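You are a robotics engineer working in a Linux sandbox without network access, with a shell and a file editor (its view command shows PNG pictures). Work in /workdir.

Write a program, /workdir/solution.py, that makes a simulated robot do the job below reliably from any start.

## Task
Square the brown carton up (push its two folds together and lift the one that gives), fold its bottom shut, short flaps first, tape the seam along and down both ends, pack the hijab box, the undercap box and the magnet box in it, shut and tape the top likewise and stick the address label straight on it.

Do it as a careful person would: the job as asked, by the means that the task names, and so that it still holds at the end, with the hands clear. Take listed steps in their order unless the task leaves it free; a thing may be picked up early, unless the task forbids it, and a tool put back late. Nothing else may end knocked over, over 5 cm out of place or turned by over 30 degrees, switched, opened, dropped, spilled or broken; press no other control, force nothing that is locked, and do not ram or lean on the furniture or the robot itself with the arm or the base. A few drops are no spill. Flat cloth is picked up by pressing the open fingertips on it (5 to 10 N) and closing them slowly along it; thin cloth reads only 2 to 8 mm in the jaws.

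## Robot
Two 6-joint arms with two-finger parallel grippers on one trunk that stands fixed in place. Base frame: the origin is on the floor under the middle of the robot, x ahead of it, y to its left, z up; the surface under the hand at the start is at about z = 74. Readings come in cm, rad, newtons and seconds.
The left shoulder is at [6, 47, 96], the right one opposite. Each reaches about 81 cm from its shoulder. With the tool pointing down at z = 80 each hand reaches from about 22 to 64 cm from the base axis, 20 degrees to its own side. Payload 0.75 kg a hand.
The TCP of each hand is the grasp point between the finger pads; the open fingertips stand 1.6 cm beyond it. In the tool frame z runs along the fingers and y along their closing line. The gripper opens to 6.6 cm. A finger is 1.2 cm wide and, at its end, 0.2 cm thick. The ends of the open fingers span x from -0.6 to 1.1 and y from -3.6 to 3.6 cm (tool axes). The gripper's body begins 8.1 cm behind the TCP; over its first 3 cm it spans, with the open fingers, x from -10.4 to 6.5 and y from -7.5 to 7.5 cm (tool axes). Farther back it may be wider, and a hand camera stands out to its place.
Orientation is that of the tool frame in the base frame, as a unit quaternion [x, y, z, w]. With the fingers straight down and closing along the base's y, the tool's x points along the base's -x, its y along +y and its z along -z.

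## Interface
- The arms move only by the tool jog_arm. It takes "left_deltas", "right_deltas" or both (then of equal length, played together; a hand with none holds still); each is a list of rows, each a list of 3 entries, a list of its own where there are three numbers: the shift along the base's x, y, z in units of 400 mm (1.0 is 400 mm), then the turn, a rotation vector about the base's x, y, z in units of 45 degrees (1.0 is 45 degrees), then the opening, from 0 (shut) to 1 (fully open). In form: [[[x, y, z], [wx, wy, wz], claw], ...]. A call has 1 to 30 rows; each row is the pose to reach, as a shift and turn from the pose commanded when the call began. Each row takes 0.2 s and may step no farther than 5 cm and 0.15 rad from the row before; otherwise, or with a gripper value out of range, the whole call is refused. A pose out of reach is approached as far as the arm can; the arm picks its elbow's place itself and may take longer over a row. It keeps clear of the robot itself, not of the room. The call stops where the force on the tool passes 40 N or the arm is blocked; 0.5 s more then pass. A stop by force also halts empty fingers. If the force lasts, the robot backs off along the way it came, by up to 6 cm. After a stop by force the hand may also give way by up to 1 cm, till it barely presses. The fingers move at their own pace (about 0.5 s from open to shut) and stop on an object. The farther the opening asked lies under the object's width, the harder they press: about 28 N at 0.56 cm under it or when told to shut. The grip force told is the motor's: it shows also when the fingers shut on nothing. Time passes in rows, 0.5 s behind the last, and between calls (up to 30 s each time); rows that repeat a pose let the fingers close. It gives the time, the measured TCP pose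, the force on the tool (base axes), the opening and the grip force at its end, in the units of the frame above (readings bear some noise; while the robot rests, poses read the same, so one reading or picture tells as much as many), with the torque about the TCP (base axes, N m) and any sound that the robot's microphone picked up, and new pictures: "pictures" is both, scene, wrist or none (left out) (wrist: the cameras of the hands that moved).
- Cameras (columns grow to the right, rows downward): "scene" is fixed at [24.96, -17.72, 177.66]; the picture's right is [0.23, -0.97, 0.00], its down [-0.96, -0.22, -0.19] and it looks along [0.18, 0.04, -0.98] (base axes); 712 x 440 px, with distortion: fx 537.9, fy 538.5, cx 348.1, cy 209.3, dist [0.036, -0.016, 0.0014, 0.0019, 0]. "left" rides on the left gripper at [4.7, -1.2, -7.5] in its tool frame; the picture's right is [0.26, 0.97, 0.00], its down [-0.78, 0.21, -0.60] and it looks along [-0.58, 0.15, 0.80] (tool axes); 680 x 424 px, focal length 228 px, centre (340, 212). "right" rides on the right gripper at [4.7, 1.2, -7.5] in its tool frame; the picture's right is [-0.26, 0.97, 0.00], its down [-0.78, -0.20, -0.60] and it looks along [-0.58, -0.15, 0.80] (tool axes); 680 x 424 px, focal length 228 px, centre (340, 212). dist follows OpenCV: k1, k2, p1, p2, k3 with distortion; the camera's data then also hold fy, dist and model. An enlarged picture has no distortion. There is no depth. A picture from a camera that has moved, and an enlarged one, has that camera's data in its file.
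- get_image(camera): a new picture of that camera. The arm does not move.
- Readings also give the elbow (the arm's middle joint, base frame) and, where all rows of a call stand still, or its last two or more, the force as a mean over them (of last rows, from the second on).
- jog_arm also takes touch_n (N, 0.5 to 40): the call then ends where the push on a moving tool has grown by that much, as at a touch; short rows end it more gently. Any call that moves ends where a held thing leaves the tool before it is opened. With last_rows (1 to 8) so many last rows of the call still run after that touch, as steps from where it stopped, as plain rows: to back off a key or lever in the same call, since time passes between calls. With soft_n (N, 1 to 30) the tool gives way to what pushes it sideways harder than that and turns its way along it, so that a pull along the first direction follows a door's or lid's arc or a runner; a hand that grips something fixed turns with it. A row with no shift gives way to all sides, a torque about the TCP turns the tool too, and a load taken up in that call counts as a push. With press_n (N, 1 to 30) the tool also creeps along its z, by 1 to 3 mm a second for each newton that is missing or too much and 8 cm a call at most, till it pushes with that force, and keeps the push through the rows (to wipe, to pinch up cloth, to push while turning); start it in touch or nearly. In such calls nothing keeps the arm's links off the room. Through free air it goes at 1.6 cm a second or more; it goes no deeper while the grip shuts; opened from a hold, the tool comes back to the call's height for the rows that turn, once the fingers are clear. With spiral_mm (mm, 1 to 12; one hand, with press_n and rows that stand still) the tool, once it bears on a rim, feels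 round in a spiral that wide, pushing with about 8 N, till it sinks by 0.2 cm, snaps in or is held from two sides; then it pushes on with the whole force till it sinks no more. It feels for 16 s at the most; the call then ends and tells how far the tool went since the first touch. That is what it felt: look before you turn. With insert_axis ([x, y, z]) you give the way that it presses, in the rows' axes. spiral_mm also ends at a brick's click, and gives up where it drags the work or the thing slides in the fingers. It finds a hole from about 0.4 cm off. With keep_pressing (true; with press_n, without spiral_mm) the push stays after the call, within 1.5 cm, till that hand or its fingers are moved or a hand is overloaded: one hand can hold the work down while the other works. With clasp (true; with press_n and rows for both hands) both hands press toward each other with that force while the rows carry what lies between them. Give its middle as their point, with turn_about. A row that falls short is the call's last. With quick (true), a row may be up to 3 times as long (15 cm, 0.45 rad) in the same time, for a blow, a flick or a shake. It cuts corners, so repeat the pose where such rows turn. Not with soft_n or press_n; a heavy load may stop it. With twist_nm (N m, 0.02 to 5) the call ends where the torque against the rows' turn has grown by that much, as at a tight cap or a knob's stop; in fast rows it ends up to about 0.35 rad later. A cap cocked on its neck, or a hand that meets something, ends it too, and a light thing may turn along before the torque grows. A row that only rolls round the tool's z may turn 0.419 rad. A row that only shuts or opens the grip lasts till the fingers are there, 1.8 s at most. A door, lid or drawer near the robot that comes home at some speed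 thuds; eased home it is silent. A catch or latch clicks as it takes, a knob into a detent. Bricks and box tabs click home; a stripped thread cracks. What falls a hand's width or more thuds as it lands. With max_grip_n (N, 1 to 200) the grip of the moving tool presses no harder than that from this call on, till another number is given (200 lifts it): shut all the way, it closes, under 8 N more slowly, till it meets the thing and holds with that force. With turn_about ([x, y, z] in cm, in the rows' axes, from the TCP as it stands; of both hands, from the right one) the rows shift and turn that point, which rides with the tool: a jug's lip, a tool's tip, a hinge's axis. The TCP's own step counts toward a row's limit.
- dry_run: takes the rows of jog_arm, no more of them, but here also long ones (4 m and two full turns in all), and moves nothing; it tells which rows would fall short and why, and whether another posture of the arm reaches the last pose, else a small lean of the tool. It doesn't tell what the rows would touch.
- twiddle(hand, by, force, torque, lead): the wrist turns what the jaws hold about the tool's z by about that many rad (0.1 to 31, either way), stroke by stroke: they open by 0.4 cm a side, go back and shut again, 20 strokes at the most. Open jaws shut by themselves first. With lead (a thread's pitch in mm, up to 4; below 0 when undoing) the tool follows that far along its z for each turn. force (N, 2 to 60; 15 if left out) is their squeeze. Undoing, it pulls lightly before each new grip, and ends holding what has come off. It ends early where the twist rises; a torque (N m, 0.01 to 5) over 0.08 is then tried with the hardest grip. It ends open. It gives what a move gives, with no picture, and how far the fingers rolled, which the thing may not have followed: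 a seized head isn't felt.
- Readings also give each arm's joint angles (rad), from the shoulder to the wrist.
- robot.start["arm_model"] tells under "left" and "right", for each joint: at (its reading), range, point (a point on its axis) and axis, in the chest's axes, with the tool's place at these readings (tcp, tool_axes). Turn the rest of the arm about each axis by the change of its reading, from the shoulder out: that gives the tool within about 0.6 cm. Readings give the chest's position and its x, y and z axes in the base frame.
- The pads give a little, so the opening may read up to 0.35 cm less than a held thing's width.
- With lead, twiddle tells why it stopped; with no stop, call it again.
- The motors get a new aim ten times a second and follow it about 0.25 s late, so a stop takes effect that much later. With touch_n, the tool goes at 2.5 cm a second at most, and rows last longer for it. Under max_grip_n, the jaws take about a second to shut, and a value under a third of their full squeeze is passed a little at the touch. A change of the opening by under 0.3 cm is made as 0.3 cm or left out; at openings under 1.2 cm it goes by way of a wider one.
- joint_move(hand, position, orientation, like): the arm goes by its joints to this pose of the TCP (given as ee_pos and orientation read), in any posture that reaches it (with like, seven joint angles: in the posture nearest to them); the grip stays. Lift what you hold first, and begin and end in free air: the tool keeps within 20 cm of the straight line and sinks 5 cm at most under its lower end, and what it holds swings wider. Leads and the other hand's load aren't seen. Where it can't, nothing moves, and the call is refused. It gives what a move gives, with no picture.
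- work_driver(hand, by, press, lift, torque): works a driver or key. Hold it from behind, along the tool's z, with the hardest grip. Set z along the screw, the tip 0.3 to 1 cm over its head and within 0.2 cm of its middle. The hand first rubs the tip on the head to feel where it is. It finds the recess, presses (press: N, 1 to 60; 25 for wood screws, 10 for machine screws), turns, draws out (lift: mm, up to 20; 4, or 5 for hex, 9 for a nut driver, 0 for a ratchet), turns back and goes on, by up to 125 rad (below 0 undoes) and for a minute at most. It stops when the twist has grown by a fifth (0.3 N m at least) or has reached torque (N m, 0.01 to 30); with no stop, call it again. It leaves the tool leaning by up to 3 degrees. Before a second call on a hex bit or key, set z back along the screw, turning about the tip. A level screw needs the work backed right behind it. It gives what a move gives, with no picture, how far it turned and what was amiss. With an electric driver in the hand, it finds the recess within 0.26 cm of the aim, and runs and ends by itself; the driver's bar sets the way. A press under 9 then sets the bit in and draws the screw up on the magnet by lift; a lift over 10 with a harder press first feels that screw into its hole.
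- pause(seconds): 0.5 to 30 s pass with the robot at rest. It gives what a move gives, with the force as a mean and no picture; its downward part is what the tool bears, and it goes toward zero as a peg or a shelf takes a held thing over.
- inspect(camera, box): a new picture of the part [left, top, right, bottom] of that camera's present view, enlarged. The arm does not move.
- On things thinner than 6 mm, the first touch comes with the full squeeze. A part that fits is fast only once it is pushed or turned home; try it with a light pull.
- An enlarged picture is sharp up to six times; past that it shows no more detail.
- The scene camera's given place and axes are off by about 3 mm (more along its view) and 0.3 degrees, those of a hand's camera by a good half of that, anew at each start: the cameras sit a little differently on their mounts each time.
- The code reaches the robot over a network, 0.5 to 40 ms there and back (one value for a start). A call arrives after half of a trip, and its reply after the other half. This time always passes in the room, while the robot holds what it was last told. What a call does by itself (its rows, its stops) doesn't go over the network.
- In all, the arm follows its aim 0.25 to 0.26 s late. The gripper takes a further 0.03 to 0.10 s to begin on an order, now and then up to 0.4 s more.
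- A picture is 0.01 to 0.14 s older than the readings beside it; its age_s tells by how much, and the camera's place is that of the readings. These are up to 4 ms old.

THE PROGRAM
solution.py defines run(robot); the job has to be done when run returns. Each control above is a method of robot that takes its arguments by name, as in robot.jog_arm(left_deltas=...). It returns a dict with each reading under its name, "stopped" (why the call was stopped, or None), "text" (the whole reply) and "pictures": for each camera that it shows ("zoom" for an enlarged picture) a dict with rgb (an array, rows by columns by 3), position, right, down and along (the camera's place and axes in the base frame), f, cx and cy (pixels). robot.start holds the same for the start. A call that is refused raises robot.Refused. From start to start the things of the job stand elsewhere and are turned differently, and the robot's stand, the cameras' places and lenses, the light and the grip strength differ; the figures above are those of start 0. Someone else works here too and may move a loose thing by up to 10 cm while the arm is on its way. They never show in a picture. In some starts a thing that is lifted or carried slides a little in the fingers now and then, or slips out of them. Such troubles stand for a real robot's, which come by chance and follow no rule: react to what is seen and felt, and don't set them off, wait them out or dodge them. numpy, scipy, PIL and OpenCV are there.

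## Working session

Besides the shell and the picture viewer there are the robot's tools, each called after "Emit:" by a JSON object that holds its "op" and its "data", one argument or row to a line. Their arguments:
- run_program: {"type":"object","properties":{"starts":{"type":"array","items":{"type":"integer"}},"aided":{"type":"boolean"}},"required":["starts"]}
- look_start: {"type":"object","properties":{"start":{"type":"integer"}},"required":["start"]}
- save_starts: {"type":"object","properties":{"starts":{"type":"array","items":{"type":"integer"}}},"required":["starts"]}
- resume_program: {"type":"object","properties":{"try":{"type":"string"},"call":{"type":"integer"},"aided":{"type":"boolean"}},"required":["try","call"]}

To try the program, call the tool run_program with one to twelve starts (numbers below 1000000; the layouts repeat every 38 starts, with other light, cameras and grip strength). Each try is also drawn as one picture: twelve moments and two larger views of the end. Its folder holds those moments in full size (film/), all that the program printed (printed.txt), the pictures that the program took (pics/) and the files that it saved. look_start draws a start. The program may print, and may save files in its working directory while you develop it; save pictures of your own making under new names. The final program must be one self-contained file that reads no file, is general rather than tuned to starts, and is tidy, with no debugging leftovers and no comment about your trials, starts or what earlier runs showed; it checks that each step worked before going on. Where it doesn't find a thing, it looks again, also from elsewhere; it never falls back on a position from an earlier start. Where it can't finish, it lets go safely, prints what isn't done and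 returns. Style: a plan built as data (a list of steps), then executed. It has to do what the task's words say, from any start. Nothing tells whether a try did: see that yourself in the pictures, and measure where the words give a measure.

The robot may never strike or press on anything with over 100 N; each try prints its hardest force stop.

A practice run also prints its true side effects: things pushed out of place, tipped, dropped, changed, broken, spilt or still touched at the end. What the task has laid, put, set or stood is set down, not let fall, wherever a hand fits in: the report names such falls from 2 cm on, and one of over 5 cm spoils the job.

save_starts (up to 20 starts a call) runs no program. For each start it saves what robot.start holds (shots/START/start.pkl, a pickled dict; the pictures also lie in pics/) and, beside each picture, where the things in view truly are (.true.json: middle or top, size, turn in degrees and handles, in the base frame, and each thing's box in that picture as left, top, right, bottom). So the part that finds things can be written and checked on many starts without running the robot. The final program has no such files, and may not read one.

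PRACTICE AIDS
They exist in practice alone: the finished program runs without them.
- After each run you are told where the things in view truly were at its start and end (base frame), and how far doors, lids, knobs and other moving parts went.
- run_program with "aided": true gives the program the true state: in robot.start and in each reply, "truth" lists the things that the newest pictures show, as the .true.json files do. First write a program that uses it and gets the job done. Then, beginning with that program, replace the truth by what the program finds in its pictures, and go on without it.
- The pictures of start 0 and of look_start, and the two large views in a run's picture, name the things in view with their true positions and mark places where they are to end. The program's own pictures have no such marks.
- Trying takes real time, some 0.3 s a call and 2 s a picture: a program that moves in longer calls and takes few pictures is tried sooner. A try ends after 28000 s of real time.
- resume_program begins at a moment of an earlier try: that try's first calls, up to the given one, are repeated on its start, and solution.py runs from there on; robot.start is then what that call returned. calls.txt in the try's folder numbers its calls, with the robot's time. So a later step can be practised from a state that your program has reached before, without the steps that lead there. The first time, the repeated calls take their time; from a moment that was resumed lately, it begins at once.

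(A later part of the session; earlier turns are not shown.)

```bash
cd /workdir; cat src/40_*.py dev/harness.py
```

```text
# --------------------------------------------------------------------------------------------
# Looking around
# --------------------------------------------------------------------------------------------

WORK_AREA = grid((30, 62), (-58, 32), TABLE + 3, 4).reshape(-1, 3)


def shadow(hand, pose, eye, points):
    """The share of the points that an arm at this pose hides from the eye."""
    _, _, joints = chain(hand, postures(hand, pose)[0])
    parts = [(a + (b - a) * share, 5.5) for a, b in ((joints[1], joints[2]), (joints[2], joints[3]))
             for share in (0.25, 0.5, 0.75, 1)]
    parts += [(pose.p - back * pose.R[:, 2], radius) for back, radius in ((2, 5), (10, 10))]
    rays = (points - eye) / np.linalg.norm(points - eye, axis=1, keepdims=True)
    return np.any([np.linalg.norm(np.cross(rays, centre - eye), axis=1) < radius
                   for centre, radius in parts], axis=0).mean()


def rest_pose(hand, eye, points):
    """A high pose near the shoulder from which the arm hides the least of the points."""
    def pose(swing):
        way = heading(MIRROR[hand] * swing)
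        return tip_at(SHOULDER[hand] + 25 * way + 9 * Z, lean(way, 0))

    return pose(min((25, 10, -10, -35, -60, -85, 55, 85), key=lambda swing:
                    shadow(hand, pose(swing), eye, points) + abs(swing - 25) / 5000))


def camera_pose(hand, eye, target, top):
    """The pose that puts a hand's camera at eye, looking at target, its fingers toward top."""
    side = MIRROR[hand]
    right, along = unit((-0.26 * side, 0.97, 0)), unit((-0.58, -0.15 * side, 0.8))
    sight = unit(target - eye)
    across = unit(np.cross(top, sight))
    R = (np.column_stack([across, np.cross(sight, across), sight])
         @ np.array([right, np.cross(along, right), along]))
    R = matrix(rotvec(R))
    return Pose(eye - R @ (4.7, 1.2 * side, -7.5), R)


def fingertip_offset(view, pose):
    """How far the tip of the shut fingers is seen from where the readings put it, or None."""
    tip, (x, _, z) = pose.p + TIP * pose.R[:, 2], pose.R.T
    sight = unit(tip - view.eye)
    ahead = unit(z - (z @ sight) * sight)
    aside = np.cross(sight, ahead)
    patch = grid((-4.5, 3), (-3.5, 3.5), 0, 0.05)
    grey = np.maximum(view.robot(), view.likeness(GREY))
    grey = view.sample(grey, tip + patch[..., :1] * ahead + patch[..., 1:2] * aside) > 0.5
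    labels, _ = ndimage.label(ndimage.binary_opening(grey, np.ones((5, 5))))
    finger = patch[np.isin(labels, labels[0][labels[0] > 0])]
    if not len(finger) or finger[:, 0].max() > 2.5:
        return None
    end = finger[:, 0].max()
    last = finger[finger[:, 0] > end - 1.0]
    if np.ptp(last[:, 1]) > 2.6:
        return None
    return (end + 0.3 - 0.6 * abs(x @ ahead)) * ahead + last[:, 1].mean() * aside


class Job:
    """The robot, and what it knows about the things on the table."""

    def __init__(self, robot):
        self.robot, self.room = robot, Room()
        self.body = Body(robot, self.room)
        self.left, self.right = self.body.arms
        self.camera_error = (ZERO, ZERO)
        self.scene = View(robot.start['pictures']['scene'])
        self.carton = self.gun = self.label = self.rim = self.flaps = None
        self.squaring = self.standing = None
        self.boxes = {}

    def look(self):
        self.scene = View(self.robot.get_image(camera='scene')['pictures']['scene'], *self.camera_error)
        return self.scene

    def zoom(self, point, radius):
        """An enlarged scene picture round a point."""
        size = self.scene.size
        half = np.minimum(radius * self.scene.scale(point) * size / size[1], size / 2)
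        middle = np.clip(self.scene.project(point), half, size - half)
        box = np.r_[middle - half, middle + half].round().astype(int).tolist()
        picture = self.robot.inspect(camera='scene', box=box)['pictures']['zoom']
        return View(picture, *self.camera_error, self.scene.balance)

    def wrist_view(self, arm):
        picture = self.robot.get_image(camera=arm.hand)['pictures'][arm.hand]
        twist, eye = arm.pose.R @ arm.reported.R.T, vec(*picture['position'])
        return View(picture, arm.pose.p + twist @ (eye - arm.reported.p) - eye, rotvec(twist))

    def stand_clear(self, points=WORK_AREA, arms=None):
        """Takes the arms out of the scene camera's sight of the points."""
        rests = {arm: rest_pose(arm.hand, self.scene.eye, points) for arm in arms or self.body.arms}
        rests = {arm: pose for arm, pose in rests.items() if norm(pose.p - arm.goal.p) > 0.5}
        if rests:
            self.body.travel([rests])

    def views(self, point, radius, wide=False):
        """Ever new views of a part of the table: from the scene camera, then from a hand."""
        self.stand_clear(point + grid((-radius, radius), (-radius, radius), 0, 3).reshape(-1, 3))
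        if wide:
            yield self.look()
        else:
            yield self.zoom(point, 1.2 * radius)
        arm = self.left if point[1] > -3 else self.right
        for swing in (0, 50, -50):
            way = heading(bearing(point - SHOULDER[arm.hand]) + swing)
            poses = [camera_pose(arm.hand, point - back * way + 27 * Z, point + 6 * way, Z)
                     for back in (6, 12, 18, 24)]
            poses = [pose._replace(grip=1) for pose in poses
                     if best_posture(arm.hand, [pose])[1] > 0
                     and self.room.clearance(outer_points(pose._replace(grip=1))) > 3]
            if poses and not len(arm.extent):
                self.body.reach(arm, poses[0])
                self.body.go(arm, Pose())
                yield self.wrist_view(arm)

    def find(self, name, finder, point, radius, wide=False):
        for view in self.views(point, radius, wide):
            found = finder(view)
            if found:
                return found
        raise Trouble(f'the {name} is not to be seen')


class Calibration:
    """A Kalman filter for the offsets of the arms' joints and the error of the scene camera."""

    JOINTS = {'left': slice(0, 6), 'right': slice(6, 12)}
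    SHIFT, TWIST = slice(12, 15), slice(15, 18)

    def __init__(self):
        self.state = np.zeros(18)
        joints = np.radians([2, 1.5, 2, 4.5, 3, 2])
        self.spread = np.diag(np.r_[joints, joints, [0.35] * 3, [0.005] * 3] ** 2)
        # With the fingers straight down, the readings place the tool well.
        for hand, out in itertools.product(self.JOINTS, (25, 50)):
            q = postures(hand, Pose(SHOULDER[hand] + vec(out, 0, -18), lean(X, 0)))[0]
            rows = np.zeros((3, 18))
            rows[:, self.JOINTS[hand]] = jacobian(hand, q)[:3]
            self.update(rows / 0.35, np.zeros(3))

    def rows(self, hand, q, eye):
        """How the fingertip's place in the picture depends on the state, in units of its noise."""
        pose = chain(hand, q)[0]
        sight = pose.p + TIP * pose.R[:, 2] - eye
        rows = np.zeros((3, 18))
        rows[:, self.JOINTS[hand]] = jacobian(hand, q, TIP * Z)[:3]
        rows[:, self.SHIFT], rows[:, self.TWIST] = -np.eye(3), np.cross(sight, np.eye(3)).T
        return (np.eye(3) - np.outer(unit(sight), unit(sight))) @ rows / 0.15

    def surprise(self, rows):
        return rows @ self.spread @ rows.T + np.eye(len(rows))

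    def update(self, rows, error):
        """Takes in a measurement, unless it is too far from what was expected."""
        weight = np.linalg.inv(self.surprise(rows))
        if error @ weight @ error > 25:
            return False
        gain = self.spread @ rows.T @ weight
        self.state, self.spread = self.state + gain @ error, self.spread - gain @ rows @ self.spread
        return True


def showing_poses(job, arm):
    """Poses that show the shut fingers to the scene camera against plain wood."""
    scene, wood, options = job.scene, job.scene.likeness(WOOD), []
    around = grid((-3, 3), (-3, 3), 0, 0.4).reshape(-1, 3)
    for x, y, up, swing, tilt in itertools.product((34, 41, 48), range(-35, 26, 6), (13, 24),
                                                   (-55, -25, 0, 25, 55), (45, 68)):
        tip = vec(x, y, TABLE + up)
        pose = tip_at(tip, lean(heading(bearing(tip - SHOULDER[arm.hand]) + swing), tilt), 0)
        q = postures(arm.hand, pose)[0]
        if (slack(arm.hand, pose) > 5 and abs(unit(tip - scene.eye) @ pose.R[:, 2]) < 0.5
                and q[WRIST_BEND] > 0.3 and best_posture(arm.hand, [pose])[1] > 0.1
                and outer_points(pose)[:, 0].max() < 56
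                and scene.sample(wood, tip + around).min() > 0.5):
            options.append((pose, q))
    return options


def calibrate(job):
    """Shows the fingertips to the scene camera to learn how far the readings are off."""
    calibration = Calibration()
    for arm in job.body.arms:
        job.stand_clear()
        options, sightings = showing_poses(job, arm), 0
        for _ in range(min(9, len(options))):
            gains = [np.linalg.det(calibration.surprise(calibration.rows(arm.hand, q, job.scene.eye)))
                     for _, q in options]
            pose, _ = options.pop(int(np.argmax(gains)))
            job.body.reach(arm, pose)
            job.body.go(arm, Pose())
            view = job.zoom(pose.p, 8)
            offset = fingertip_offset(view, arm.pose)
            if offset is not None:
                sightings += calibration.update(calibration.rows(arm.hand, arm.joints, view.eye),
                                                offset / 0.15)
            for each in job.body.arms:
                each.offsets = calibration.state[calibration.JOINTS[each.hand]]
            job.camera_error = calibration.state[calibration.SHIFT], calibration.state[calibration.TWIST]
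            if sightings == 5:
                break
        if sightings < 2:
            raise Trouble(f'the scene camera does not show the {arm.hand} fingertips')


def find_flat_carton(job):
    job.carton = job.find('flat carton', lambda view: fit_flat_carton(view, Place(42, -14, -90), 16, 42),
                          vec(43, -20, TABLE), 22, wide=True)
    job.room.blocks['carton'] = Block(job.carton.shifted(WIDTH / 2), LENGTH + WIDTH, 2 * TUBE, 1.3)


def note_box(job, box, place):
    job.boxes[box] = place
    job.room.blocks[box.name] = Block(place, *box.size)


def find_box(job, box):
    if box in job.boxes:
        point, radius = job.boxes[box].at(), 16
    else:
        point, radius = vec(45, 15, TABLE), 22
    note_box(job, box, job.find(box.name, lambda view: spot_box(view, box), point, radius, wide=True))


def find_boxes(job):
    for box in job.boxes:
        find_box(job, box)


def find_gun(job):
    guess = job.gun or Place(50, -50, 5)
    job.gun = job.find('tape gun', lambda view: fit_gun(view, guess, 16, 32), guess.at(), 18, wide=True)
    note_gun(job)


def note_gun(job):
    job.room.blocks['gun'] = Block(job.gun.shifted(6.5, -0.5), 19, 12.5, 5.8)
    job.room.blocks['gun handle'] = Block(job.gun.shifted(-8.8, -1.8), 13.5, 3.2, 4.2)


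def find_label(job):
    point = job.label.at() if job.label else vec(60, 18, TABLE)
    job.label = job.find('address label', spot_label, point + FEEDER_HEIGHT * Z, 16, wide=True)
    job.room.blocks['feeder'] = Block(job.label.shifted(2.6), 12, 12, FEEDER_HEIGHT)
    job.room.blocks['label'] = Block(job.label, *LABEL_SIZE, FEEDER_HEIGHT)


def chart_table(job):
    """Finds the table's near edge, and what else stands on it."""
    job.stand_clear()
    view, room = job.look(), job.room
    cells = room.cells()
    wood = view.sample(view.likeness(WOOD), cells) > 0.5
    lanes = wood[:, (cells[0, :, 1] > -50) & (cells[0, :, 1] < 25)]
    step = ndimage.correlate1d(lanes.mean(axis=1), [-1, -1, -1, 1, 1, 1])[:50]
    room.edge = float(cells[np.argmax(step), 0, 0])
    known = np.any([hidden(block.place.local(cells), block.place.local(view.eye),
                           cuboid((block.length + 2.5, block.width + 2.5, block.height + 0.5)))
                    for block in room.blocks.values()], axis=0)
    seen = (view.sample(view.robot(), cells, outside=1.0) < 0.3) & (cells[..., 0] > room.edge + 1)
    bare = view.sample(view.likeness(BARE_TABLE), cells) > 0.5
    clutter = ndimage.binary_closing(~bare, iterations=2) & seen & ~known
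    clutter = ndimage.binary_opening(ndimage.binary_fill_holes(clutter), np.ones((3, 3)))
    clutter &= (cells[..., 1] > job.gun.y - 4) | (cells[..., 0] > job.gun.x + 20)
    free = ndimage.binary_closing(bare | known, iterations=1) & (cells[..., 0] > room.edge) & ~clutter
    sheets = ndimage.binary_closing(view.sample(view.likeness(WHITE), cells) > 0.5, iterations=3)
    room.chart(clutter, ndimage.binary_opening(sheets & clutter, iterations=6), free)


def survey(job):
    job.stand_clear()
    job.look()
    calibrate(job)
    find_flat_carton(job)
    find_gun(job)
    find_label(job)
    for box in BOXES:
        find_box(job, box)
    chart_table(job)
    job.squaring = squaring_place(job)
import pickle,time,json,sys,traceback,os,glob
np.set_printoptions(precision=2, suppress=True, linewidth=160)
LOGF=None
def log(*a):
    global LOGF
    LOGF=LOGF or open('log.txt','w'); print(*a,file=LOGF,flush=True)
class Proxy:
    def __init__(s,robot,calls=0): s._r=robot; s.start=robot.start; s.Refused=robot.Refused; s.calls=calls; s.truth={}; s.time=robot.start.get('time',0); s._note(robot.start)
    def _note(s,r):
        if r.get('truth'):
            s.newest=r['truth']
            for t in r['truth']: s.truth[t['name']]=dict(t,call=s.calls)
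        s.time=r.get('time',s.time)
    def __getattr__(s,name):
        f=getattr(s._r,name)
        def call(**k):
            s.calls+=1; r=f(**k); s._note(r)
            x=' | '.join(l for l in r['text'].split('\n') if l and not l.startswith(('time','left_','right_','chest','left joints allow','right joints allow','stop')))
            if name in('jog_arm','joint_move','pause') and (r.get('stopped') or x): log(f'   !! call {s.calls}',r.get('stopped') or '',x[:200])
            return r
        return call
def pack_state(o):
    return o
def save_job(job,tag):
    r=job.robot; job.robot=job.body.robot=None; wm=job.body.__dict__.pop('move',None)
    mod=sys.modules.get(Job.__module__)
    try:
        import io
        class P(pickle.Pickler):
            def persistent_id(s,o):
                if isinstance(o,type) and globals().get(o.__name__) is o and o.__module__==Job.__module__: return o.__name__
                if callable(o) and getattr(o,'__name__',None) and globals().get(o.__name__) is o and getattr(o,'__module__',None)==Job.__module__: return o.__name__
        with open(f'state_{tag}.pkl','wb') as f: P(f).dump((r.calls,job))
    finally:
        job.robot=job.body.robot=r
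        if wm: job.body.move=wm
    log(f'== saved {tag} call {r.calls} t={r.time:.0f}')
def load_job(robot,run,tag):
    class U(pickle.Unpickler):
        def persistent_load(s,n): return globals()[n]
    d=sorted(glob.glob(f'/workdir/runs/{run}*'))[0]
    calls,job=U(open(f'{d}/state_{tag}.pkl','rb')).load()
    job.robot=job.body.robot=Proxy(robot,calls); return job
def tr(job,name):
    return job.robot.truth.get(name)

def truth_carton(job):
    o={t['name'][13:] or 'front wall':t for t in job.robot.newest if t['name'].startswith('brown') and 'centre' in t}
    ang={''.join(w[0] for w in k.split()):round(t['now']) for k,t in o.items() if 'now' in t}
    P=None; f=o.get('front wall')
    if f and f['centre'][2]<75: P=Place(*f['centre'][:2],f['yaw'])
    elif f and job.carton:
        yaw=job.carton.yaw+wrap(f['yaw']-job.carton.yaw,180); c=vec(*f['centre']); n=heading(yaw+90)
        P=Place(*(c+n*7.55*np.sign((job.carton.at()-c)@n))[:2],yaw)
    return P,ang,f and (f['centre'][2],f['tilt'])
def spy(name,show):
    f=globals()[name]
    def g(*a,**k):
        t=time.time(); r=f(*a,**k); log('  ',name,show(r,*a),f'{time.time()-t:.1f}s'); return r
    g.__name__=name; globals()[name]=g
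JOB=[None]
def rnd(x): return None if x is None else np.round(np.array(x,float),1).tolist()
def keep(kind,view,**k):
    job=JOB[0]; os.makedirs('views',exist_ok=True)
    pickle.dump(dict(kind=kind,rgb=view.rgb,eye=view.eye,axes=view.axes,focal=view.focal,centre=view.centre,lens=view.lens,balance=view.balance,truth=job.robot.newest,**k),open(f'views/{job.robot.calls:04d}_{kind}.pkl','wb'))
def spies(job):
    JOB[0]=job
    def tc(): P,a,z=truth_carton(job); return f'TRUE {rnd(P)} {a} {z}'
    def flat(r,view,*a): return f'{rnd(r)} TRUE {rnd(truth_carton(job)[0])}'
    def lying(r,view,guess,reach,angles): keep('lying',view,guess=tuple(guess),reach=reach,angles=list(angles),true=rnd(truth_carton(job)[0])); return f'{r and (rnd(r[0]),r[1])} {tc()}'
    def standing(r,view,rim,guess,flaps,reach): keep('standing',view,rim=rim,guess=tuple(guess),flaps=tuple(flaps),reach=reach,true=rnd(truth_carton(job)[0])); return f'{r and (rnd(r[0]),tuple(r[1]))} {tc()}'
    spy('fit_flat_carton',flat); spy('fit_lying_carton',lying); spy('fit_standing_carton',standing)
def steps(job,*fs):
    for f in fs:
        name=getattr(f,'__name__',None) or f.func.__name__
        log('>>',name,f'call {job.robot.calls} t={job.robot.time:.0f}')
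        try: f(job)
        except Exception as e:
            log(traceback.format_exc()[-700:]); print('FAILED',name,repr(e)); save_job(job,'fail'); return False
        save_job(job,f'{job.robot.calls}')
    return True
def watch(job,fn):
    m=job.body.move
    def move(*a,**k):
        r=m(*a,**k); fn(); return r
    job.body.move=move
def wrist_zoom(job,arm,point,px=60):
    v=job.wrist_view(arm); c=v.project(point); b=np.r_[c-(px*1.6,px),c+(px*1.6,px)]; b=np.clip(b,0,np.r_[v.size,v.size])
    job.robot.inspect(camera=arm.hand,box=b.round().astype(int).tolist())
class Done(Exception): pass

def walls(job):
    return {''.join(w[0] for w in (t['name'][13:] or 'f w').split()):(rnd(t['centre']),round(t.get('yaw',0)),round(t.get('tilt',0)),round(t.get('now',0))) for t in job.robot.newest if t['name'].startswith('brown') and 'centre' in t and ('wall' in t['name'] or t['name']=='brown carton')}
def chop(job,fn,n=3):
    m=job.body.move
    def move(w,**k):
        r=True
        for i in range(0,len(w),n):
            r=m(w[i:i+n],**k); fn()
            if not r: break
        return r
    job.body.move=move
def nosweep(job):
    s=job.body._sweep
    def sweep_(*a):
        m=job.body.__dict__.pop('move',None); s(*a)
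        if m: job.body.move=m
    job.body._sweep=sweep_
```

```bash
cd /workdir; cat src/50_*.py
```

```text
# --------------------------------------------------------------------------------------------
# Making up the carton
# --------------------------------------------------------------------------------------------

SQUARE_ANGLES = range(60, 121, 3)
MOVABLE = ['carton'] + [box.name for box in BOXES]
FOLD_GRIP = 0.6
OUTER_FINGER, INNER_FINGER = (vec(0, side * FOLD_GRIP * OPENING / 2, TIP) for side in (-1, 1))


def each_side(job, pose):
    """A waypoint for both hands: pose is given 1 for the left hand and -1 for the right."""
    return {job.left: pose(1), job.right: pose(-1)}


def lifted(waypoint, height):
    return {arm: moved(pose, height * Z) for arm, pose in waypoint.items()}


def note_carton(job, place, height):
    job.carton = place
    half = SIDE - FLAP * sin_cos(min(job.flaps.near, job.flaps.far, 0))[0] if job.rim else TUBE
    job.room.blocks['carton'] = Block(place, 2 * END, 2 * half, height)


def find_lying_carton(job):
    place, angle = job.find('squared carton', lambda view: fit_lying_carton(
        view, job.carton, 8, SQUARE_ANGLES), job.carton.at(up=8), 19)
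    note_carton(job, place.shifted(WIDTH / 2 * sin_cos(angle)[1]), WIDTH + 0.5)
    return angle


def find_carton(job, expected=None, reach=8):
    """Finds the standing carton and how its flaps stand."""
    flaps = expected or job.flaps
    place, job.flaps = job.find('carton', lambda view: fit_standing_carton(
        view, job.rim, job.carton, flaps, reach), job.carton.at(up=job.rim - 3), 18)
    note_carton(job, place, job.rim + FLAP * max(sin_cos(angle)[1] for angle in job.flaps[:4]))


def squaring_poses(job, place):
    """The left fingers as a stop at one fold, and the outer right finger behind the other."""
    lifter = lean(-place.u, 20, 90)
    behind = place.at(LENGTH / 2 + WIDTH + 1.2, -1)
    return {job.left: tip_at(place.at(-LENGTH / 2 - 1, -1), lean(place.u, 36, -90), 0),
            job.right: Pose(behind - lifter @ OUTER_FINGER, lifter, FOLD_GRIP)}


# Where both hands hold the carton's ends: how high and how far across, how far they are rolled
# about its length, and how far each is tilted about the line through its fingertips.
# The fingertips bear the carton's weight only at tilts up to about 15 degrees.
Hold = namedtuple('Hold', 'up across roll tilts')
LYING_HOLD, STOOD_UP_HOLD = Hold(10.2, -2, 0, (10, 10)), Hold(TUBE + 2, 2.5, 90, (8, -8))
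FLIP_HOLD, FLIPPED_HOLD = Hold(11, 0, 188, (-11, -11)), Hold(6.85, 0, 8, (11, 11))
SHIFTING_HOLD = {BOTTOM_UP: Hold(14.5, 0, 0, (10, 10)), UPRIGHT: Hold(7.5, 0, -25, (26, 26))}


def clasp(job, place, hold, gap=0.0, squeeze=0.0):
    """Both hands with their fingertips on the carton's ends."""
    def pose(side):
        way = side * place.u
        R = turn(-place.u, hold.roll) @ lean(way, 90 - hold.tilts[side < 0])
        return tip_at(place.at(0, hold.across, hold.up) - (END + 0.05 + gap) * way, R, 0.6, squeeze * way)

    return each_side(job, pose)


def flat_points(place):
    along = (-LENGTH / 2, LENGTH / 2 + WIDTH)
    return place.world(grid(along, (-TUBE, TUBE), 1, 1.5).reshape(-1, 3))


def hands_points(waypoints):
    return np.vstack([outer_points(pose) for waypoint in waypoints for pose in waypoint.values()])


def squaring_points(job, place):
    """The low points that the carton and the hands take up while it is squared and picked up."""
    hands = [squaring_poses(job, place)] + [clasp(job, place, LYING_HOLD, gap) for gap in (0, 2)]
    leaning = np.vstack([grid((-LENGTH / 2 - up,) * 2, (-TUBE, TUBE), up, 1.5)[0] for up in range(9)])
    return np.vstack([flat_points(place), hands_points(hands), place.world(leaning)])


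def squaring_place(job):
    places = [Place(max(40.0, job.room.edge + 9), y, -90) for y in range(-17, -5)]
    return max(places, key=lambda place: (
        min(2.0, job.room.clearance(squaring_points(job, place), MOVABLE)),
        -abs(place.y - min(job.carton.y, -13))))


def standing_places(job):
    """Places where both arms can work on the standing carton, the best first."""
    spots = [(max(x, job.room.edge + 7), y) for x, y in ((38, -4), (37, -6), (36, -8))]
    return sorted((Place(x, y, -42 - 0.3 * x) for x, y in spots), key=lambda place:
                  -min(1.5, job.room.clearance(standing_points(job, place), MOVABLE)))


def flipping_place(job):
    return Place(max(42.0, job.room.edge + 8), -10, -73)


def standing_points(job, place):
    """The low points that the standing carton takes up, and the hands that turn it over."""
    flipping = flipping_place(job)
    holds = ((flipping, FLIP_HOLD), (flipping, FLIPPED_HOLD), (place, SHIFTING_HOLD[UPRIGHT]))
    floor = grid((-END - 1.5, END + 1.5), (-SIDE - 1.5, SIDE + 1.5), 1, 1.5).reshape(-1, 3)
    return np.vstack([place.world(floor), flipping.world(floor),
                      hands_points(clasp(job, *hold, gap) for hold in holds for gap in (0, 2))])


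def sliding_poses(job, place, up=1.1, push=0):
    """Both hands with their fingertips on the flat carton, near its two ends."""
    return {job.left: tip_at(place.at(-6, 0, up), lean(place.u, 36, -90), 0, -push * Z),
            job.right: tip_at(place.at(17, 0, up), lean(-place.u, 15), 0, -push * Z)}


def next_slide(job, start, goal):
    """The hands' poses for a slide, and its end. The right hand alone brings it within reach."""
    def both_reach(place):
        pose = sliding_poses(job, place)[job.left]
        return slack('left', pose) > 6 and job.room.clearance(outer_points(pose), MOVABLE) > 1

    def right_only(place, up=1.1, push=0):
        return {job.right: sliding_poses(job, place.shifted(WIDTH / 2 - 17), up, push)[job.right]}

    if both_reach(start):
        return partial(sliding_poses, job), goal
    ways = [start.toward(goal, share)._replace(yaw=start.yaw) for share in np.linspace(0, 1, 9)]
    first = next((index for index, place in enumerate(ways) if both_reach(place)), 8)
    return right_only, ways[min(first + 1, 8)]


def slide_flat_carton(job):
    """Slides the flat carton under the fingertips to where both hands can work on it."""
    body, goal = job.body, job.squaring
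    for _ in range(6):
        find_flat_carton(job)
        start = job.carton
        if start.near(goal, 1.5, 5):
            return
        hands, end = next_slide(job, start, goal)
        body.travel([hands(start, 5), hands(end)])
        body.settle(*hands(start))
        seen = fit_flat_carton(job.look(), start, 2, 5)
        if seen and seen.near(start, 1, 3):
            body.move([hands(start), hands(start, push=6)], speed=1)
            body.move([hands(start.toward(end, share), push=6) for share in np.linspace(0.2, 1, 5)],
                      speed=1, spin=0.05)
            body.move([hands(end), hands(end, 8)], speed=2)
    raise Trouble('the flat carton does not slide into place')


def on_arc(hinge, u, angle, radius=WIDTH):
    sin, cos = sin_cos(angle)
    return hinge + radius * (cos * u + sin * Z)


def raise_fold(job, finger_height):
    """Pushes the two folds together and lifts the right one until the carton is square.

    Gives the hinge that the fold turns about, or None if the carton stayed flat.
    """
    body, left, right, u = job.body, job.left, job.right, job.carton.u
    down = squaring_poses(job, job.carton)
    body.travel([lifted(down, 7), down])
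    body.move([lifted(down, 1.5)])
    body.settle(left, right)
    seen = fit_flat_carton(job.look(), job.carton, 2, 5)
    if not seen or not seen.near(job.carton, 0.7, 2.5):
        body.move([lifted(down, 8)])
        return None
    right.point = OUTER_FINGER
    body.move([lifted(down, -0.6)], speed=0.6)
    body.move([{left: Pose(left.pose.p - 0.3 * Z), right: Pose(right.pose.p + finger_height * Z)}],
              speed=0.7)
    for _ in range(3):
        body.shift(right, -0.65 * u)
        body.level(right)
    body.shift(right, -1.8 * u, speed=0.7)
    hinge = right.place() - WIDTH * u - 0.52 * Z

    def arc(angle, inward, ahead=0.5):
        return right.at(on_arc(hinge, u, angle, WIDTH - inward) - ahead * u, down[right].R)

    body.go(right, arc(14, 1.8, 0), arc(14, 0, 4), speed=0.6)
    body.go(right, arc(25, 2.8), arc(40, 2.2), arc(55, 1.6), speed=1.2)
    seen = fit_lying_carton(job.zoom(job.carton.at(4, 0, 6), 22), job.carton, 2, range(2, 80, 4))
    if seen and seen[1] > 30:
        body.go(right, arc(65, 1.4), arc(75, 1.3), arc(86, 1.3), speed=1.2)
        return hinge
    body.go(right, arc(40, 1), arc(20, 0), arc(10, -1), arc(10, -3), speed=1.2)
    body.move([lifted(down, 8)], speed=2)
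    right.empty()
    return None


def bend_past_square(job, hinge):
    """Rolls the right hand out of the fold onto the top wall, and leans the carton over with it."""
    body, left, right, place = job.body, job.left, job.right, job.carton
    fold, stop, u = right.place(), left.goal.p, place.u
    angle = math.degrees(math.acos((fold - hinge) @ u / WIDTH))
    body.go(right, right.at(fold, turn(place.n, 6) @ lean(place.n, 0), push=-4 * u - 6 * Z), spin=0.06)
    right.point = INNER_FINGER
    hinge = fold - FOLD_GRIP * OPENING * u + 0.3 * Z - on_arc(ZERO, u, angle)

    def on_top(angle, down, ahead=0.0):
        return right.at(on_arc(hinge, u, angle), turn(place.n, -10) @ lean(place.n, 18),
                        push=-ahead * u - down * Z)

    body.go(right, on_top(angle, 12, 4), spin=0.06)
    body.go(left, Pose(stop - 2 * u + Z), Pose(stop - 14 * u + 14 * Z))
    body.go(right, on_top(92, 12, 4), on_top(102, 11, 2.5), on_top(112, 9.5, 1), on_top(123, 8),
            on_top(135, 7), speed=1.2)
    body.wait(30)
    body.go(right, on_top(122, 5), on_top(110, 3), on_top(98, 2), on_top(92, 0), speed=1.2)
    body.shift(right, 6 * Z, speed=2)
    right.empty()


def square_up(job):
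    for finger_height in (0.88, 0.8, 0.96, 0.88, 0.72, 1.04):
        slide_flat_carton(job)
        hinge = raise_fold(job, finger_height)
        if hinge is not None:
            break
    else:
        raise Trouble('the flat carton does not open')
    bend_past_square(job, hinge)
    note_carton(job, job.carton, WIDTH + 0.5)
    if abs(find_lying_carton(job) - 90) > 13:
        raise Trouble('the carton does not stay square')


def carry_carton(job, stages, force):
    """Squeezes the carton between both hands and carries it through places, each with its hold."""
    body, (start, first), (goal, last) = job.body, stages[0], stages[-1]
    approach = [lifted(clasp(job, start, first, 4), 16), clasp(job, start, first, 2)]
    body.travel(approach + [clasp(job, *stage) for stage in stages])
    body.move(approach[1:])
    body.settle(job.left, job.right)
    body.move([clasp(job, start, first)], speed=1)
    squeeze = force
    for _ in range(4):
        body.move([clasp(job, start, first, squeeze=squeeze)], speed=1)
        missing = force - (job.right.force() - job.left.force()) @ start.u / 2
        squeeze = float(np.clip(squeeze + 1.1 * missing, 0, force + 6))
        if abs(missing) < 1:
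            break
    else:
        body.move(approach[::-1], speed=2)
        raise Trouble('the hands do not get hold of the carton')
    body.move([clasp(job, *stage, squeeze=squeeze) for stage in stages[:-1]], speed=2)
    body.move([clasp(job, goal, last, squeeze=squeeze), clasp(job, goal, last), clasp(job, goal, last, 2)],
              speed=1)
    body.move([lifted(clasp(job, goal, last, 4), 16)], speed=3)


def raised(hold, height):
    return hold._replace(up=hold.up + height)


def stand_bottom_up(job):
    """Lifts the squared carton by its ends and stands it on its open top flaps."""
    find_lying_carton(job)
    start, goal = job.carton, job.standing
    over, high = goal._replace(yaw=start.yaw), raised(STOOD_UP_HOLD, 5.5)
    stages = [(start, LYING_HOLD), (start, LYING_HOLD._replace(up=high.up))]
    stages += [(over, Hold(high.up, 2.5 * roll / 45 - 2.5, roll, (10 - roll / 9,) * 2))
               for roll in range(0, 91, 10)]
    stages += [(over.toward(goal, share), high._replace(tilts=(8 * share, -8 * share)))
               for share in np.linspace(0.1, 1, 10)]
    carry_carton(job, stages + [(goal, raised(STOOD_UP_HOLD, up)) for up in (2, -0.2)], 5)
    job.rim, job.flaps = BOTTOM_UP, OPEN
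    note_carton(job, goal, 2 * TUBE)
    find_carton(job)


def shift_carton(job, goal, distance=2.0, angle=3.5):
    """Brings the standing carton to a place, unless it is near enough."""
    hold, lift = SHIFTING_HOLD[job.rim], 1.5 * (job.rim == BOTTOM_UP)
    for _ in range(4):
        find_carton(job)
        start = job.carton
        if start.near(goal, distance, angle):
            return
        stages = [(start.toward(goal, share), raised(hold, lift)) for share in np.linspace(0, 1, 7)]
        carry_carton(job, [(start, hold)] + stages + [(goal, hold)], 5 if lift else 7)
        note_carton(job, goal, job.room.blocks['carton'].height)
    raise Trouble('the carton does not come to its place')


def turn_over(job):
    """Lifts the carton by its ends and turns it from its top flaps onto its taped bottom."""
    goal = flipping_place(job)
    shift_carton(job, goal)
    start = job.carton
    stages = [(start.toward(goal, share), Hold(18.5, 0, 188 - 180 * share, (-11 * sin_cos(180 * share)[1],) * 2))
              for share in np.linspace(0, 1, 19)]
    carry_carton(job, [(start, FLIP_HOLD)] + stages + [(goal, raised(FLIPPED_HOLD, up)) for up in (2, -0.4)], 7)
    job.rim, job.flaps = UPRIGHT, OPEN
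    note_carton(job, goal, UPRIGHT + FLAP)
    find_carton(job)


def fold_short_flaps(job, angle=152):
    """Folds both short flaps in and pinches each against its wall, so that they stay down."""
    shift_carton(job, job.standing, 3, 6)
    body, place, hinge = job.body, job.carton, job.rim - 0.35

    def at(inward, up, push_in=0, push_down=0, grip=1.0):
        def pose(side):
            way = side * place.u
            return tip_at(place.at(0, 3, hinge + up) + (inward - END + 0.2) * way, lean(place.n, 20),
                          grip, push_in * way - push_down * Z)
        return each_side(job, pose)

    body.travel([at(-7, 10), at(1.4, -2.8)])
    body.move([at(-7, 6)])
    body.settle(job.left, job.right)
    body.move([at(-4.5, 5.7), at(-3.4, 5.5, 2), at(-1, 4.5, 2, 2), at(1, 2.7, 1, 3),
               at(1.6, 0.5, 0, 3), at(1.4, -2.8, 0, 3)], speed=1.5)
    spans = {arm: min(OPENING, 0.55 + (TABLE + hinge + 0.4 - arm.place()[2])
                      * math.tan(math.radians(180 - angle))) for arm in body.arms}
    body.move([{arm: at(span / 2 - 0.2, -2.8, 0, 2, 1 + (span / OPENING - 1) * share)[arm]
                for arm, span in spans.items()} for share in (0.3, 0.6, 1)], hold=4, may_stop=True)
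    body.wait(10)
    body.move([at(1.2, -2.8)], hold=2, may_stop=True)
    body.move([at(1.2, 2), at(-5, 11)], speed=2)
    find_carton(job, SHORT_FOLDED)
    if min(job.flaps.left, job.flaps.right) < 60:
        raise Trouble('the short flaps do not stay down')


def on_long_flaps(job, angle, sense, gap=0.0):
    """The shut fingers of both hands at the long flaps, and the ways in which they push.

    sense is 1 to fold the flaps in and -1 to spread them.
    """
    place, (sin, cos) = job.carton, sin_cos(angle)

    def pose(side):
        inward = -side * place.n
        along, way = sin * inward + cos * Z, sense * (cos * inward - sin * Z)
        swing, tilt, offset = (-30, 55 - 9 * max(sin, 0), 1.5) if side > 0 else (115, 35, 0)
        tip = place.at(offset, 0, job.rim) - SIDE * inward + 5.6 * along - (gap + 0.15 + 0.45 * cos) * way
        return tip_at(tip, lean(heading(place.yaw + swing), tilt, -90 * side), 0, way)

    return each_side(job, pose)


def pushing(waypoint, forces):
    return {arm: pose._replace(push=forces.get(arm, 0) * pose.push) for arm, pose in waypoint.items()}


def bend_long_flaps(job, first, last, rest):
    """Turns both long flaps at once, pushing as hard as it takes to keep up with them.

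    The hands leave them at the angle rest. Tells whether the flaps gave way.
    """
    body, sense = job.body, np.sign(last - first)

    def beside(angle, gap=0.0):
        return pushing(on_long_flaps(job, angle, sense, gap), {})

    body.travel([lifted(beside(first, 3.5), 6), beside(first, 3.5), beside(first), beside(last)])
    body.move([beside(first, 3.5)])
    body.settle(job.left, job.right)
    body.move([beside(first, 0.3)], speed=1.5)
    forces = dict.fromkeys(body.arms, 4.5)
    for angle in np.linspace(first + 12 * sense, last, math.ceil(abs(last - first) / 14)):
        waypoint = on_long_flaps(job, angle, sense)
        for _ in range(3):
            free = body.move([pushing(waypoint, forces)], speed=1.5, may_stop=True)
            lags = {arm: (pose.p - arm.pose.p) @ pose.push for arm, pose in waypoint.items()}
            for arm, pose in waypoint.items():
                more = np.clip(0.7 * lags[arm] / arm.give(pose.push), -2.5, 2.5)
                forces[arm] = float(np.clip(forces[arm] + more, 0, 10))
            if max(lags.values()) < 0.7 or not free:
                break
        if sum(lags.values()) > 3 or not free:
            body.move([beside(first, 3.5), lifted(beside(first, 3.5), 6)], speed=1.5)
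            return False
    body.wait(10)
    body.move([beside(angle) for angle in np.linspace(last, rest, 7)] + [lifted(beside(rest, 1), 6)],
              speed=1.5)
    return True


def fold_long_flaps(job):
    shift_carton(job, job.standing, 3, 5)
    folded = bend_long_flaps(job, min(job.flaps.near, job.flaps.far, 0), 90, 20)
    find_carton(job, AJAR if folded else None)
    if not folded or min(job.flaps.near, job.flaps.far) < 30:
        raise Trouble('the long flaps do not fold down')


def spread_long_flaps(job):
    """Bends the long flaps outward, so that the hand that packs fits between them."""
    shift_carton(job, job.standing)
    bend_long_flaps(job, 0, -76, -10)
    find_carton(job, Flaps(-SPREAD, 0, -SPREAD, 0))
    if max(job.flaps.near, job.flaps.far) > -20:
        raise Trouble('the long flaps do not stay spread')
```

```bash
cd /workdir; cat src/60_*.py; cat dev/x_gun.py | head -120; ./lg 090 220
```

```text
# --------------------------------------------------------------------------------------------
# Taping
# --------------------------------------------------------------------------------------------

GUN_HOLD = Pose(vec(-3.4, -1.8, -0.3), lean(X, 7, 180))
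GUN_WEIGHT = 4.5
GUN_EXTENT = np.array([(along, across, up) for up in (-GUN_MIDDLE, GUN_MIDDLE) for along, across in
                       ((-15.5, -1.8), (-9, -1.8), (0, 5), (8, 5.5), (16, 0), (16, -6.5), (8, -6.5))])
ROLLER_RADIUS = 1.2
TAIL = 5.0


def in_hand(points):
    """Points of the gun in the axes of the tool that holds it."""
    return (points - GUN_HOLD.p) @ GUN_HOLD.R


def gun_grasp(place):
    """The right hand on the lying gun's handle, turned a little if its wrist needs that."""
    def pose(twist):
        return Pose(place.world(GUN_HOLD.p + GUN_MIDDLE * Z), turn(Z, twist) @ place.axes @ GUN_HOLD.R)

    return max(map(pose, (0, 3.5, -3.5, 7, -7)),
               key=lambda pose: min(0.0, best_posture('right', [moved(pose, 8 * Z), pose])[1]))


def holds_gun(job):
    return 1.5 < job.right.opening < 4.0


def take_gun(job):
    body, arm = job.body, job.right
    for _ in range(4):
        find_gun(job)
        grasp = gun_grasp(job.gun)
        body.reach(arm, moved(grasp, 14 * Z)._replace(grip=0.9), grasp)
        body.shift(arm, -7 * Z)
        body.settle(arm)
        seen = fit_gun(job.wrist_view(arm), job.gun, 2, 6)
        if seen and seen.near(job.gun, 1.5, 5, 360):
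            grasp = gun_grasp(job.gun)
            body.go(arm, grasp, speed=1.5)
            body.settle(arm)
            body.go(arm, Pose(grip=0), hold=4, max_grip_n=200)
            arm.carry(in_hand(GUN_ROLLER), GUN_WEIGHT, in_hand(2 * X), in_hand(GUN_EXTENT))
            body.shift(arm, 4 * Z, speed=1, hold=3, may_stop=True)
            if holds_gun(job):
                body.shift(arm, 18 * Z - 6 * X, speed=2)
                return
            arm.empty()
            body.go(arm, Pose(grip=0.9), hold=3)
        body.shift(arm, 10 * Z)
    raise Trouble('the tape gun does not come up')


def put_gun_back(job):
    body, arm, grasp = job.body, job.right, gun_grasp(job.gun)
    body.reach(arm, moved(grasp, 20 * Z - 6 * X), grasp)
    body.go(arm, moved(grasp, 4 * Z))
    body.settle(arm)
    arm.point = arm.centre
    for height in np.arange(2.4, -2, -0.6):
        body.go(arm, moved(grasp, height * Z), speed=0.7)
        if arm.lag()[2] < -0.5:
            break
    arm.empty()
    body.go(arm, arm.pose, Pose(grip=0.9), hold=2)
    body.go(arm, moved(arm.goal, -8 * arm.goal.R[:, 2]), moved(arm.goal, 20 * Z))


def roller_pose(place, point, tilt, push=ZERO):
    """The right hand's pose for the gun's roller at a point (carton axes), its top tilted ahead."""
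    R = turn(place.n, -tilt) @ np.column_stack([-Z, place.u, -place.n]) @ GUN_HOLD.R
    return Pose(place.world(point) - R @ in_hand(GUN_ROLLER), R, 0, place.axes @ push)


def seam_path(place, top):
    """The roller's way up the right end, along the top and down the left end."""
    out = END + ROLLER_RADIUS
    return [roller_pose(place, vec(along, 0, top + up), tilt) for along, up, tilt in (
        (out + 4, 8, -25), (out + 3.5, -TAIL, -25), (out, -TAIL, -25), (out, 1.2, -25), (3, 1.2, 10),
        (-8.5, 1.2, 56), (-out, 0, 56), (-out, -TAIL, 56), (-out, -TAIL, 30), (-out - 2.5, 4, 35))]


class Roller:
    """The gun's roller, feeling its way over the carton.

    Points are in the carton's axes, from the middle of its top.
    """

    def __init__(self, job, top):
        self.body, self.arm, self.place, self.top = job.body, job.right, job.carton, top
        self.error, self.point, self.tilt = ZERO, ZERO, 0

    def at(self):
        return self.place.local(self.arm.place()) - self.top * Z + self.error

    def force(self):
        return self.arm.force(free=self.place.n) @ self.place.axes

    def go(self, point, tilt, push=ZERO):
        self.point, self.tilt = point, tilt
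        self.body.go(self.arm, roller_pose(self.place, point + self.top * Z - self.error, tilt, push),
                     speed=1.2, spin=0.06)

    def press(self, point, tilt, normal, tries=3, force=6.0):
        """Goes to a point on a face, and corrects its aim until it presses with that force."""
        for _ in range(tries):
            self.go(point, tilt, -force * normal)
            missing = force - self.force() @ normal
            give = self.arm.give(self.place.axes @ normal)
            self.error = self.error + np.clip(0.8 * missing * give, -1.5, 1.5) * normal
            self.arm.nudge(-0.5 * self.at()[1] * self.place.n)
            if abs(missing) < 1.3:
                return

    def round_corner(self, way, normal, beyond, force=6.0):
        """Rolls on until it has dropped round the face's edge, and takes that spot as beyond."""
        level = self.at() @ normal
        for _ in range(12):
            self.go(self.point + 0.6 * way, self.tilt, -force * normal)
            if level - self.at() @ normal > 1.0 and self.force() @ normal < 2.8:
                self.error = self.error + (beyond - self.at()) * (1, 0, 1)
                return
        raise Trouble("the tape gun does not find the carton's edge")


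def easiest(hand, options):
    """The first of these paths that an arm follows easily, or else the easiest."""
    return max(options, key=lambda path: min(0.05, best_posture(hand, path)[1]))


def holding_paths(place, top):
    """The left hand's ways onto both long flaps near their end, and from there onto the far one."""
    def path(first, second):
        both, far = place.at(-6.5, 0, top), place.at(-3, 5.9, top)
        ahead, aside = lean(place.u, first), lean(heading(place.yaw - 55), second)
        return [tip_at(both + 12 * Z - 3 * place.u, ahead, 1), tip_at(both, ahead, 1),
                tip_at(both + 5 * Z - 3 * place.u, ahead, 0),
                tip_at(far + 5 * Z - 6 * place.u + 2 * place.n, aside, 0), tip_at(far, aside, 0)]

    return easiest('left', [path(*tilts) for tilts in ((45, 50), (30, 35), (30, 25), (20, 20))])


def press_down(job, arm, pose, force):
    job.body.go(arm, moved(pose, 1.5 * Z)._replace(push=-4 * Z), speed=1.5)
    job.body.go(arm, pose._replace(push=-force * Z), speed=1)


def run_tape(job):
    """Holds the long flaps shut and draws one strip up one end, along the seam and down the other."""
    body, left, right, top = job.body, job.left, job.right, job.rim + 0.2
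    holding, path = holding_paths(job.carton, top), seam_path(job.carton, top)
    body.reach(left, *holding)
    body.go(left, moved(holding[1], 7.5 * Z))
    body.settle(left)
    press_down(job, left, holding[1], 10)
    body.reach(right, *path)
    roller, out = Roller(job, top), END + ROLLER_RADIUS
    body.go(right, path[1], speed=2.5)
    body.settle(right, times=2)
    roller.go(vec(out + 1, 0, -TAIL), -25)
    for up in (-TAIL, -3.5, -2):
        roller.press(vec(out, 0, up), -25, X)
    roller.round_corner(Z, X, vec(10, 0, ROLLER_RADIUS))
    for along, tilt in ((9.8, -25), (8, -15), (5.5, 0), (3, 10)):
        roller.press(vec(along, 0, ROLLER_RADIUS), tilt, Z)
    body.go(left, moved(holding[1], Z)._replace(push=ZERO), *holding[2:4], moved(holding[4], 3 * Z))
    body.settle(left)
    press_down(job, left, holding[4], 10)
    for along, tilt in ((0, 25), (-3, 40), (-6, 52), (-8.5, 56)):
        roller.press(vec(along, 0, ROLLER_RADIUS), tilt, Z, tries=2)
    roller.round_corner(-X, Z, vec(-out, 0, -1.3))
    for up in (-1.5, -3.3, -TAIL):
        roller.press(vec(-out, 0, up), 56, -X)
    cut = False
    for tilt in (50, 43, 36, 29, 22):
        roller.press(roller.point, tilt, -X, tries=1)
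        cut = 'snap' in body.heard
        if cut:
            break
    roller.go(roller.point, roller.tilt)
    roller.go(roller.point - 2.5 * X, roller.tilt)
    body.shift(right, 14 * Z, speed=2)
    body.go(left, moved(holding[4], Z)._replace(push=ZERO), moved(holding[3], 4 * Z))
    job.stand_clear(arms=[left])
    if not cut:
        raise Trouble('the tape is not cut')
from x_flap import *
ROLLER=V(14.2,-5.0,0); 
def gframe(yaw): return np.column_stack([hd(yaw),hd(yaw+90),Z])
def hold_in_gun(tilt,a=-5): return V(a,-1.8,-.3),lean(X,tilt)
def use_frame(u,beta):
    """gun upright, travelling along -u; beta>0 tips its top toward the travel"""
    n=np.cross(Z,u); return rot(n,-beta)@np.column_stack([-Z,u,-n])
def tool_at(roller,Rg,hold,ROLLER=ROLLER): return roller+Rg@(hold[0]-ROLLER),Rg@hold[1]
def swing(b,h,p,R,n=12,**kw):
    q0=b.q[h]; q1=ik(h,p,R)[0]
    return b.play({h:[fk(h,q0+(q1-q0)*k/n) for k in range(1,n+1)]},**kw)
def gun(r):
    t=T(r,'red tape gun'); return t and (t['centre'],t['yaw'],t['tilt'],t.get('handles'))
def take_gun(b,G,yaw,H):
    Rg=gframe(yaw); p=G+Rg@H[0]; R=Rg@H[1]
    b.play({'right':[(p+14*Z,R,1),(p+5*Z,R,1)]},free=True); b.settle('right')
    b.go('right',p,R,speed=1.5); b.settle('right'); b.report(['right'])
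    b.go('right',g=0,hold=4,max_grip_n=200); b.report(['right']); print(b.last['right_gripper_force'])
    b.go('right',p+4*Z,speed=1); b.report(['right']); print(gun(b.r.get_image(camera='right')))
    b.go('right',p+24*Z-6*X,speed=2)
def hold_flaps(b,c,u,zt,s=-6,F=10):
    R=lean(u,45); p=c+s*u+(zt-74)*Z-1.6*R[:,2]
    b.play({'left':[(p+11*Z-6*u,R,1),(p+7*Z,R,1)]},free=True); b.settle('left')
    b.go('left',p,f=-F*Z,speed=1); b.report(['left'])
def roller_now(b,H):
    p,R=b.pose('right'); Rg=R@H[1].T; return p+Rg@(ROLLER-H[0])
def carry(b,H,ws,**kw):
    """ws: roller place, gun frame, push"""
    o=[]
    for q,Rg,f in ws:
        p,R=tool_at(q,Rg,H); o.append((p,R,None,f))
    return b.play({'right':o},**kw)

def roller_true(r,n):
    t=T(r,'red tape gun')
    if not t: return None
    c=V(*t['centre']); d=unit(c-V(*t['handles'][0])); w=unit(-n+d*(d@n)); a=rot(w,-10.9)@d; l=np.cross(w,a)
    return c+14.2*a-5*l,a
def local(c,u,zt,p): n=np.cross(Z,u); return V((p-c)@u,(p-c)@n,p[2]-zt).round(1)
def gstate(b,H,zt,tag=''):
    r=look(b); c,u=standing(r); n=np.cross(Z,u); rt=roller_true(r,n) or roller_true(b.r.get_image(camera='right'),n); p=parts(r)
    print(tag,'fk',local(c,u,zt,roller_now(b,H)),'true',rt and local(c,u,zt,rt[0]),'beta',rt and round(math.degrees(math.asin(rt[1]@u))),rt and round(math.degrees(math.asin(rt[1]@n))),'F',b.force('right').round(0),'c',c[:2],round(math.degrees(math.atan2(u[1],u[0]))),[round(t['now']) for k,t in p.items() if k.split()[0] in('front','back') and k.endswith('flap')],extra(b.last))
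    return r
/workdir/runs/090_start22
>> take_gun call 180 t=374
>> run_tape call 192 t=396
   press 206 [12.5, 0.0, -5.0] -25 at [12.7, -0.1, -4.5] err [1.2, 0.0, 0.0] F [5.3, 0.5, 0.8]
   press 208 [12.5, 0.0, -3.5] -25 at [12.5, 0.1, -2.9] err [2.0, 0.0, 0.0] F [6.3, -1.4, 2.3]
   !! call 209  heard: rip
   press 210 [12.5, 0.0, -2.0] -25 at [13.0, 0.3, -1.4] err [3.0, 0.0, 0.0] F [5.8, 3.0, -0.1]
   !! call 212  heard: rip
   !! call 214  heard: rip
   !! call 217  heard: rip
   !! call 219  heard: rip
   press 219 [9.8, 0.0, 1.2] -25 at [10.6, -0.2, 0.9] err [4.7, 0.0, -1.4] F [0.5, -2.2, 5.4]
   !! call 220  heard: rip
   press 221 [8.0, 0.0, 1.2] -15 at [8.4, 0.7, 2.1] err [4.7, 0.0, 0.1] F [-0.4, 2.0, 4.7]
   !! call 222  heard: rip
   press 222 [5.5, 0.0, 1.2] 0 at [7.0, 0.5, 1.9] err [4.7, 0.0, 0.1] F [1.3, -0.5, 6.0]
   !! call 223  heard: rip
   press 223 [3.0, 0.0, 1.2] 10 at [4.5, 0.1, 1.3] err [4.7, 0.0, -0.2] F [1.2, -1.5, 7.1]
   !! call 228  heard: rip
   press 228 [0.0, 0.0, 1.2] 25 at [0.9, -0.4, 1.3] err [4.7, 0.0, 0.1] F [1.1, -1.6, 5.3]
   !! call 229  heard: rip
   press 229 [-3.0, 0.0, 1.2] 40 at [-2.2, -0.3, 1.2] err [4.7, 0.0, 0.3] F [1.3, -2.1, 5.4]
   !! call 230  heard: rip
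   press 230 [-6.0, 0.0, 1.2] 52 at [-5.2, -0.0, 1.3] err [4.7, 0.0, 0.8] F [1.5, -1.6, 5.2]
   !! call 231  heard: rip
   press 232 [-8.5, 0.0, 1.2] 56 at [-9.3, -0.4, -0.4] err [4.7, 0.0, 3.8] F [-1.1, 0.7, 2.4]
   !! call 234  heard: rip
   press 234 [-12.5, 0.0, -1.5] 56 at [-11.3, 2.0, 0.2] err [1.5, 0.0, 4.3] F [-5.4, 0.9, 1.6]
   press 235 [-12.5, 0.0, -3.3] 56 at [-10.5, 1.0, -2.6] err [1.3, 0.0, 4.3] F [-5.7, 2.3, 0.9]
   press 236 [-12.5, 0.0, -5.0] 56 at [-10.9, 0.6, -3.4] err [0.8, 0.0, 4.3] F [-5.1, 1.4, 1.1]
   press 237 [-12.5, 0.0, -5.0] 50 at [-11.0, 0.3, -3.9] err [0.3, 0.0, 4.3] F [-5.1, 0.9, 1.3]
   press 238 [-12.5, 0.0, -5.0] 43 at [-11.3, -0.0, -3.0] err [-0.1, 0.0, 4.3] F [-5.4, -2.2, 4.5]
   press 239 [-12.5, 0.0, -5.0] 36 at [-11.5, -0.3, -2.7] err [0.2, 0.0, 4.3] F [-6.3, -4.2, 6.7]
   press 240 [-12.5, 0.0, -5.0] 29 at [-11.9, -0.3, -2.4] err [0.4, 0.0, 4.3] F [-6.4, -5.4, 8.5]
   press 241 [-12.5, 0.0, -5.0] 22 at [-12.7, -0.0, -2.2] err [0.5, 0.0, 4.3] F [-6.1, -6.8, 10.7]
   !! call 244  heard: snap
Traceback (most recent call last):
  File "solution.py", line 2280, in steps
    try: f(job)
         ~^^^^^
  File "solution.py", line 1856, in run_tape
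    raise Trouble('the tape is not cut')
<run_path>.Trouble: the tape is not cut
```

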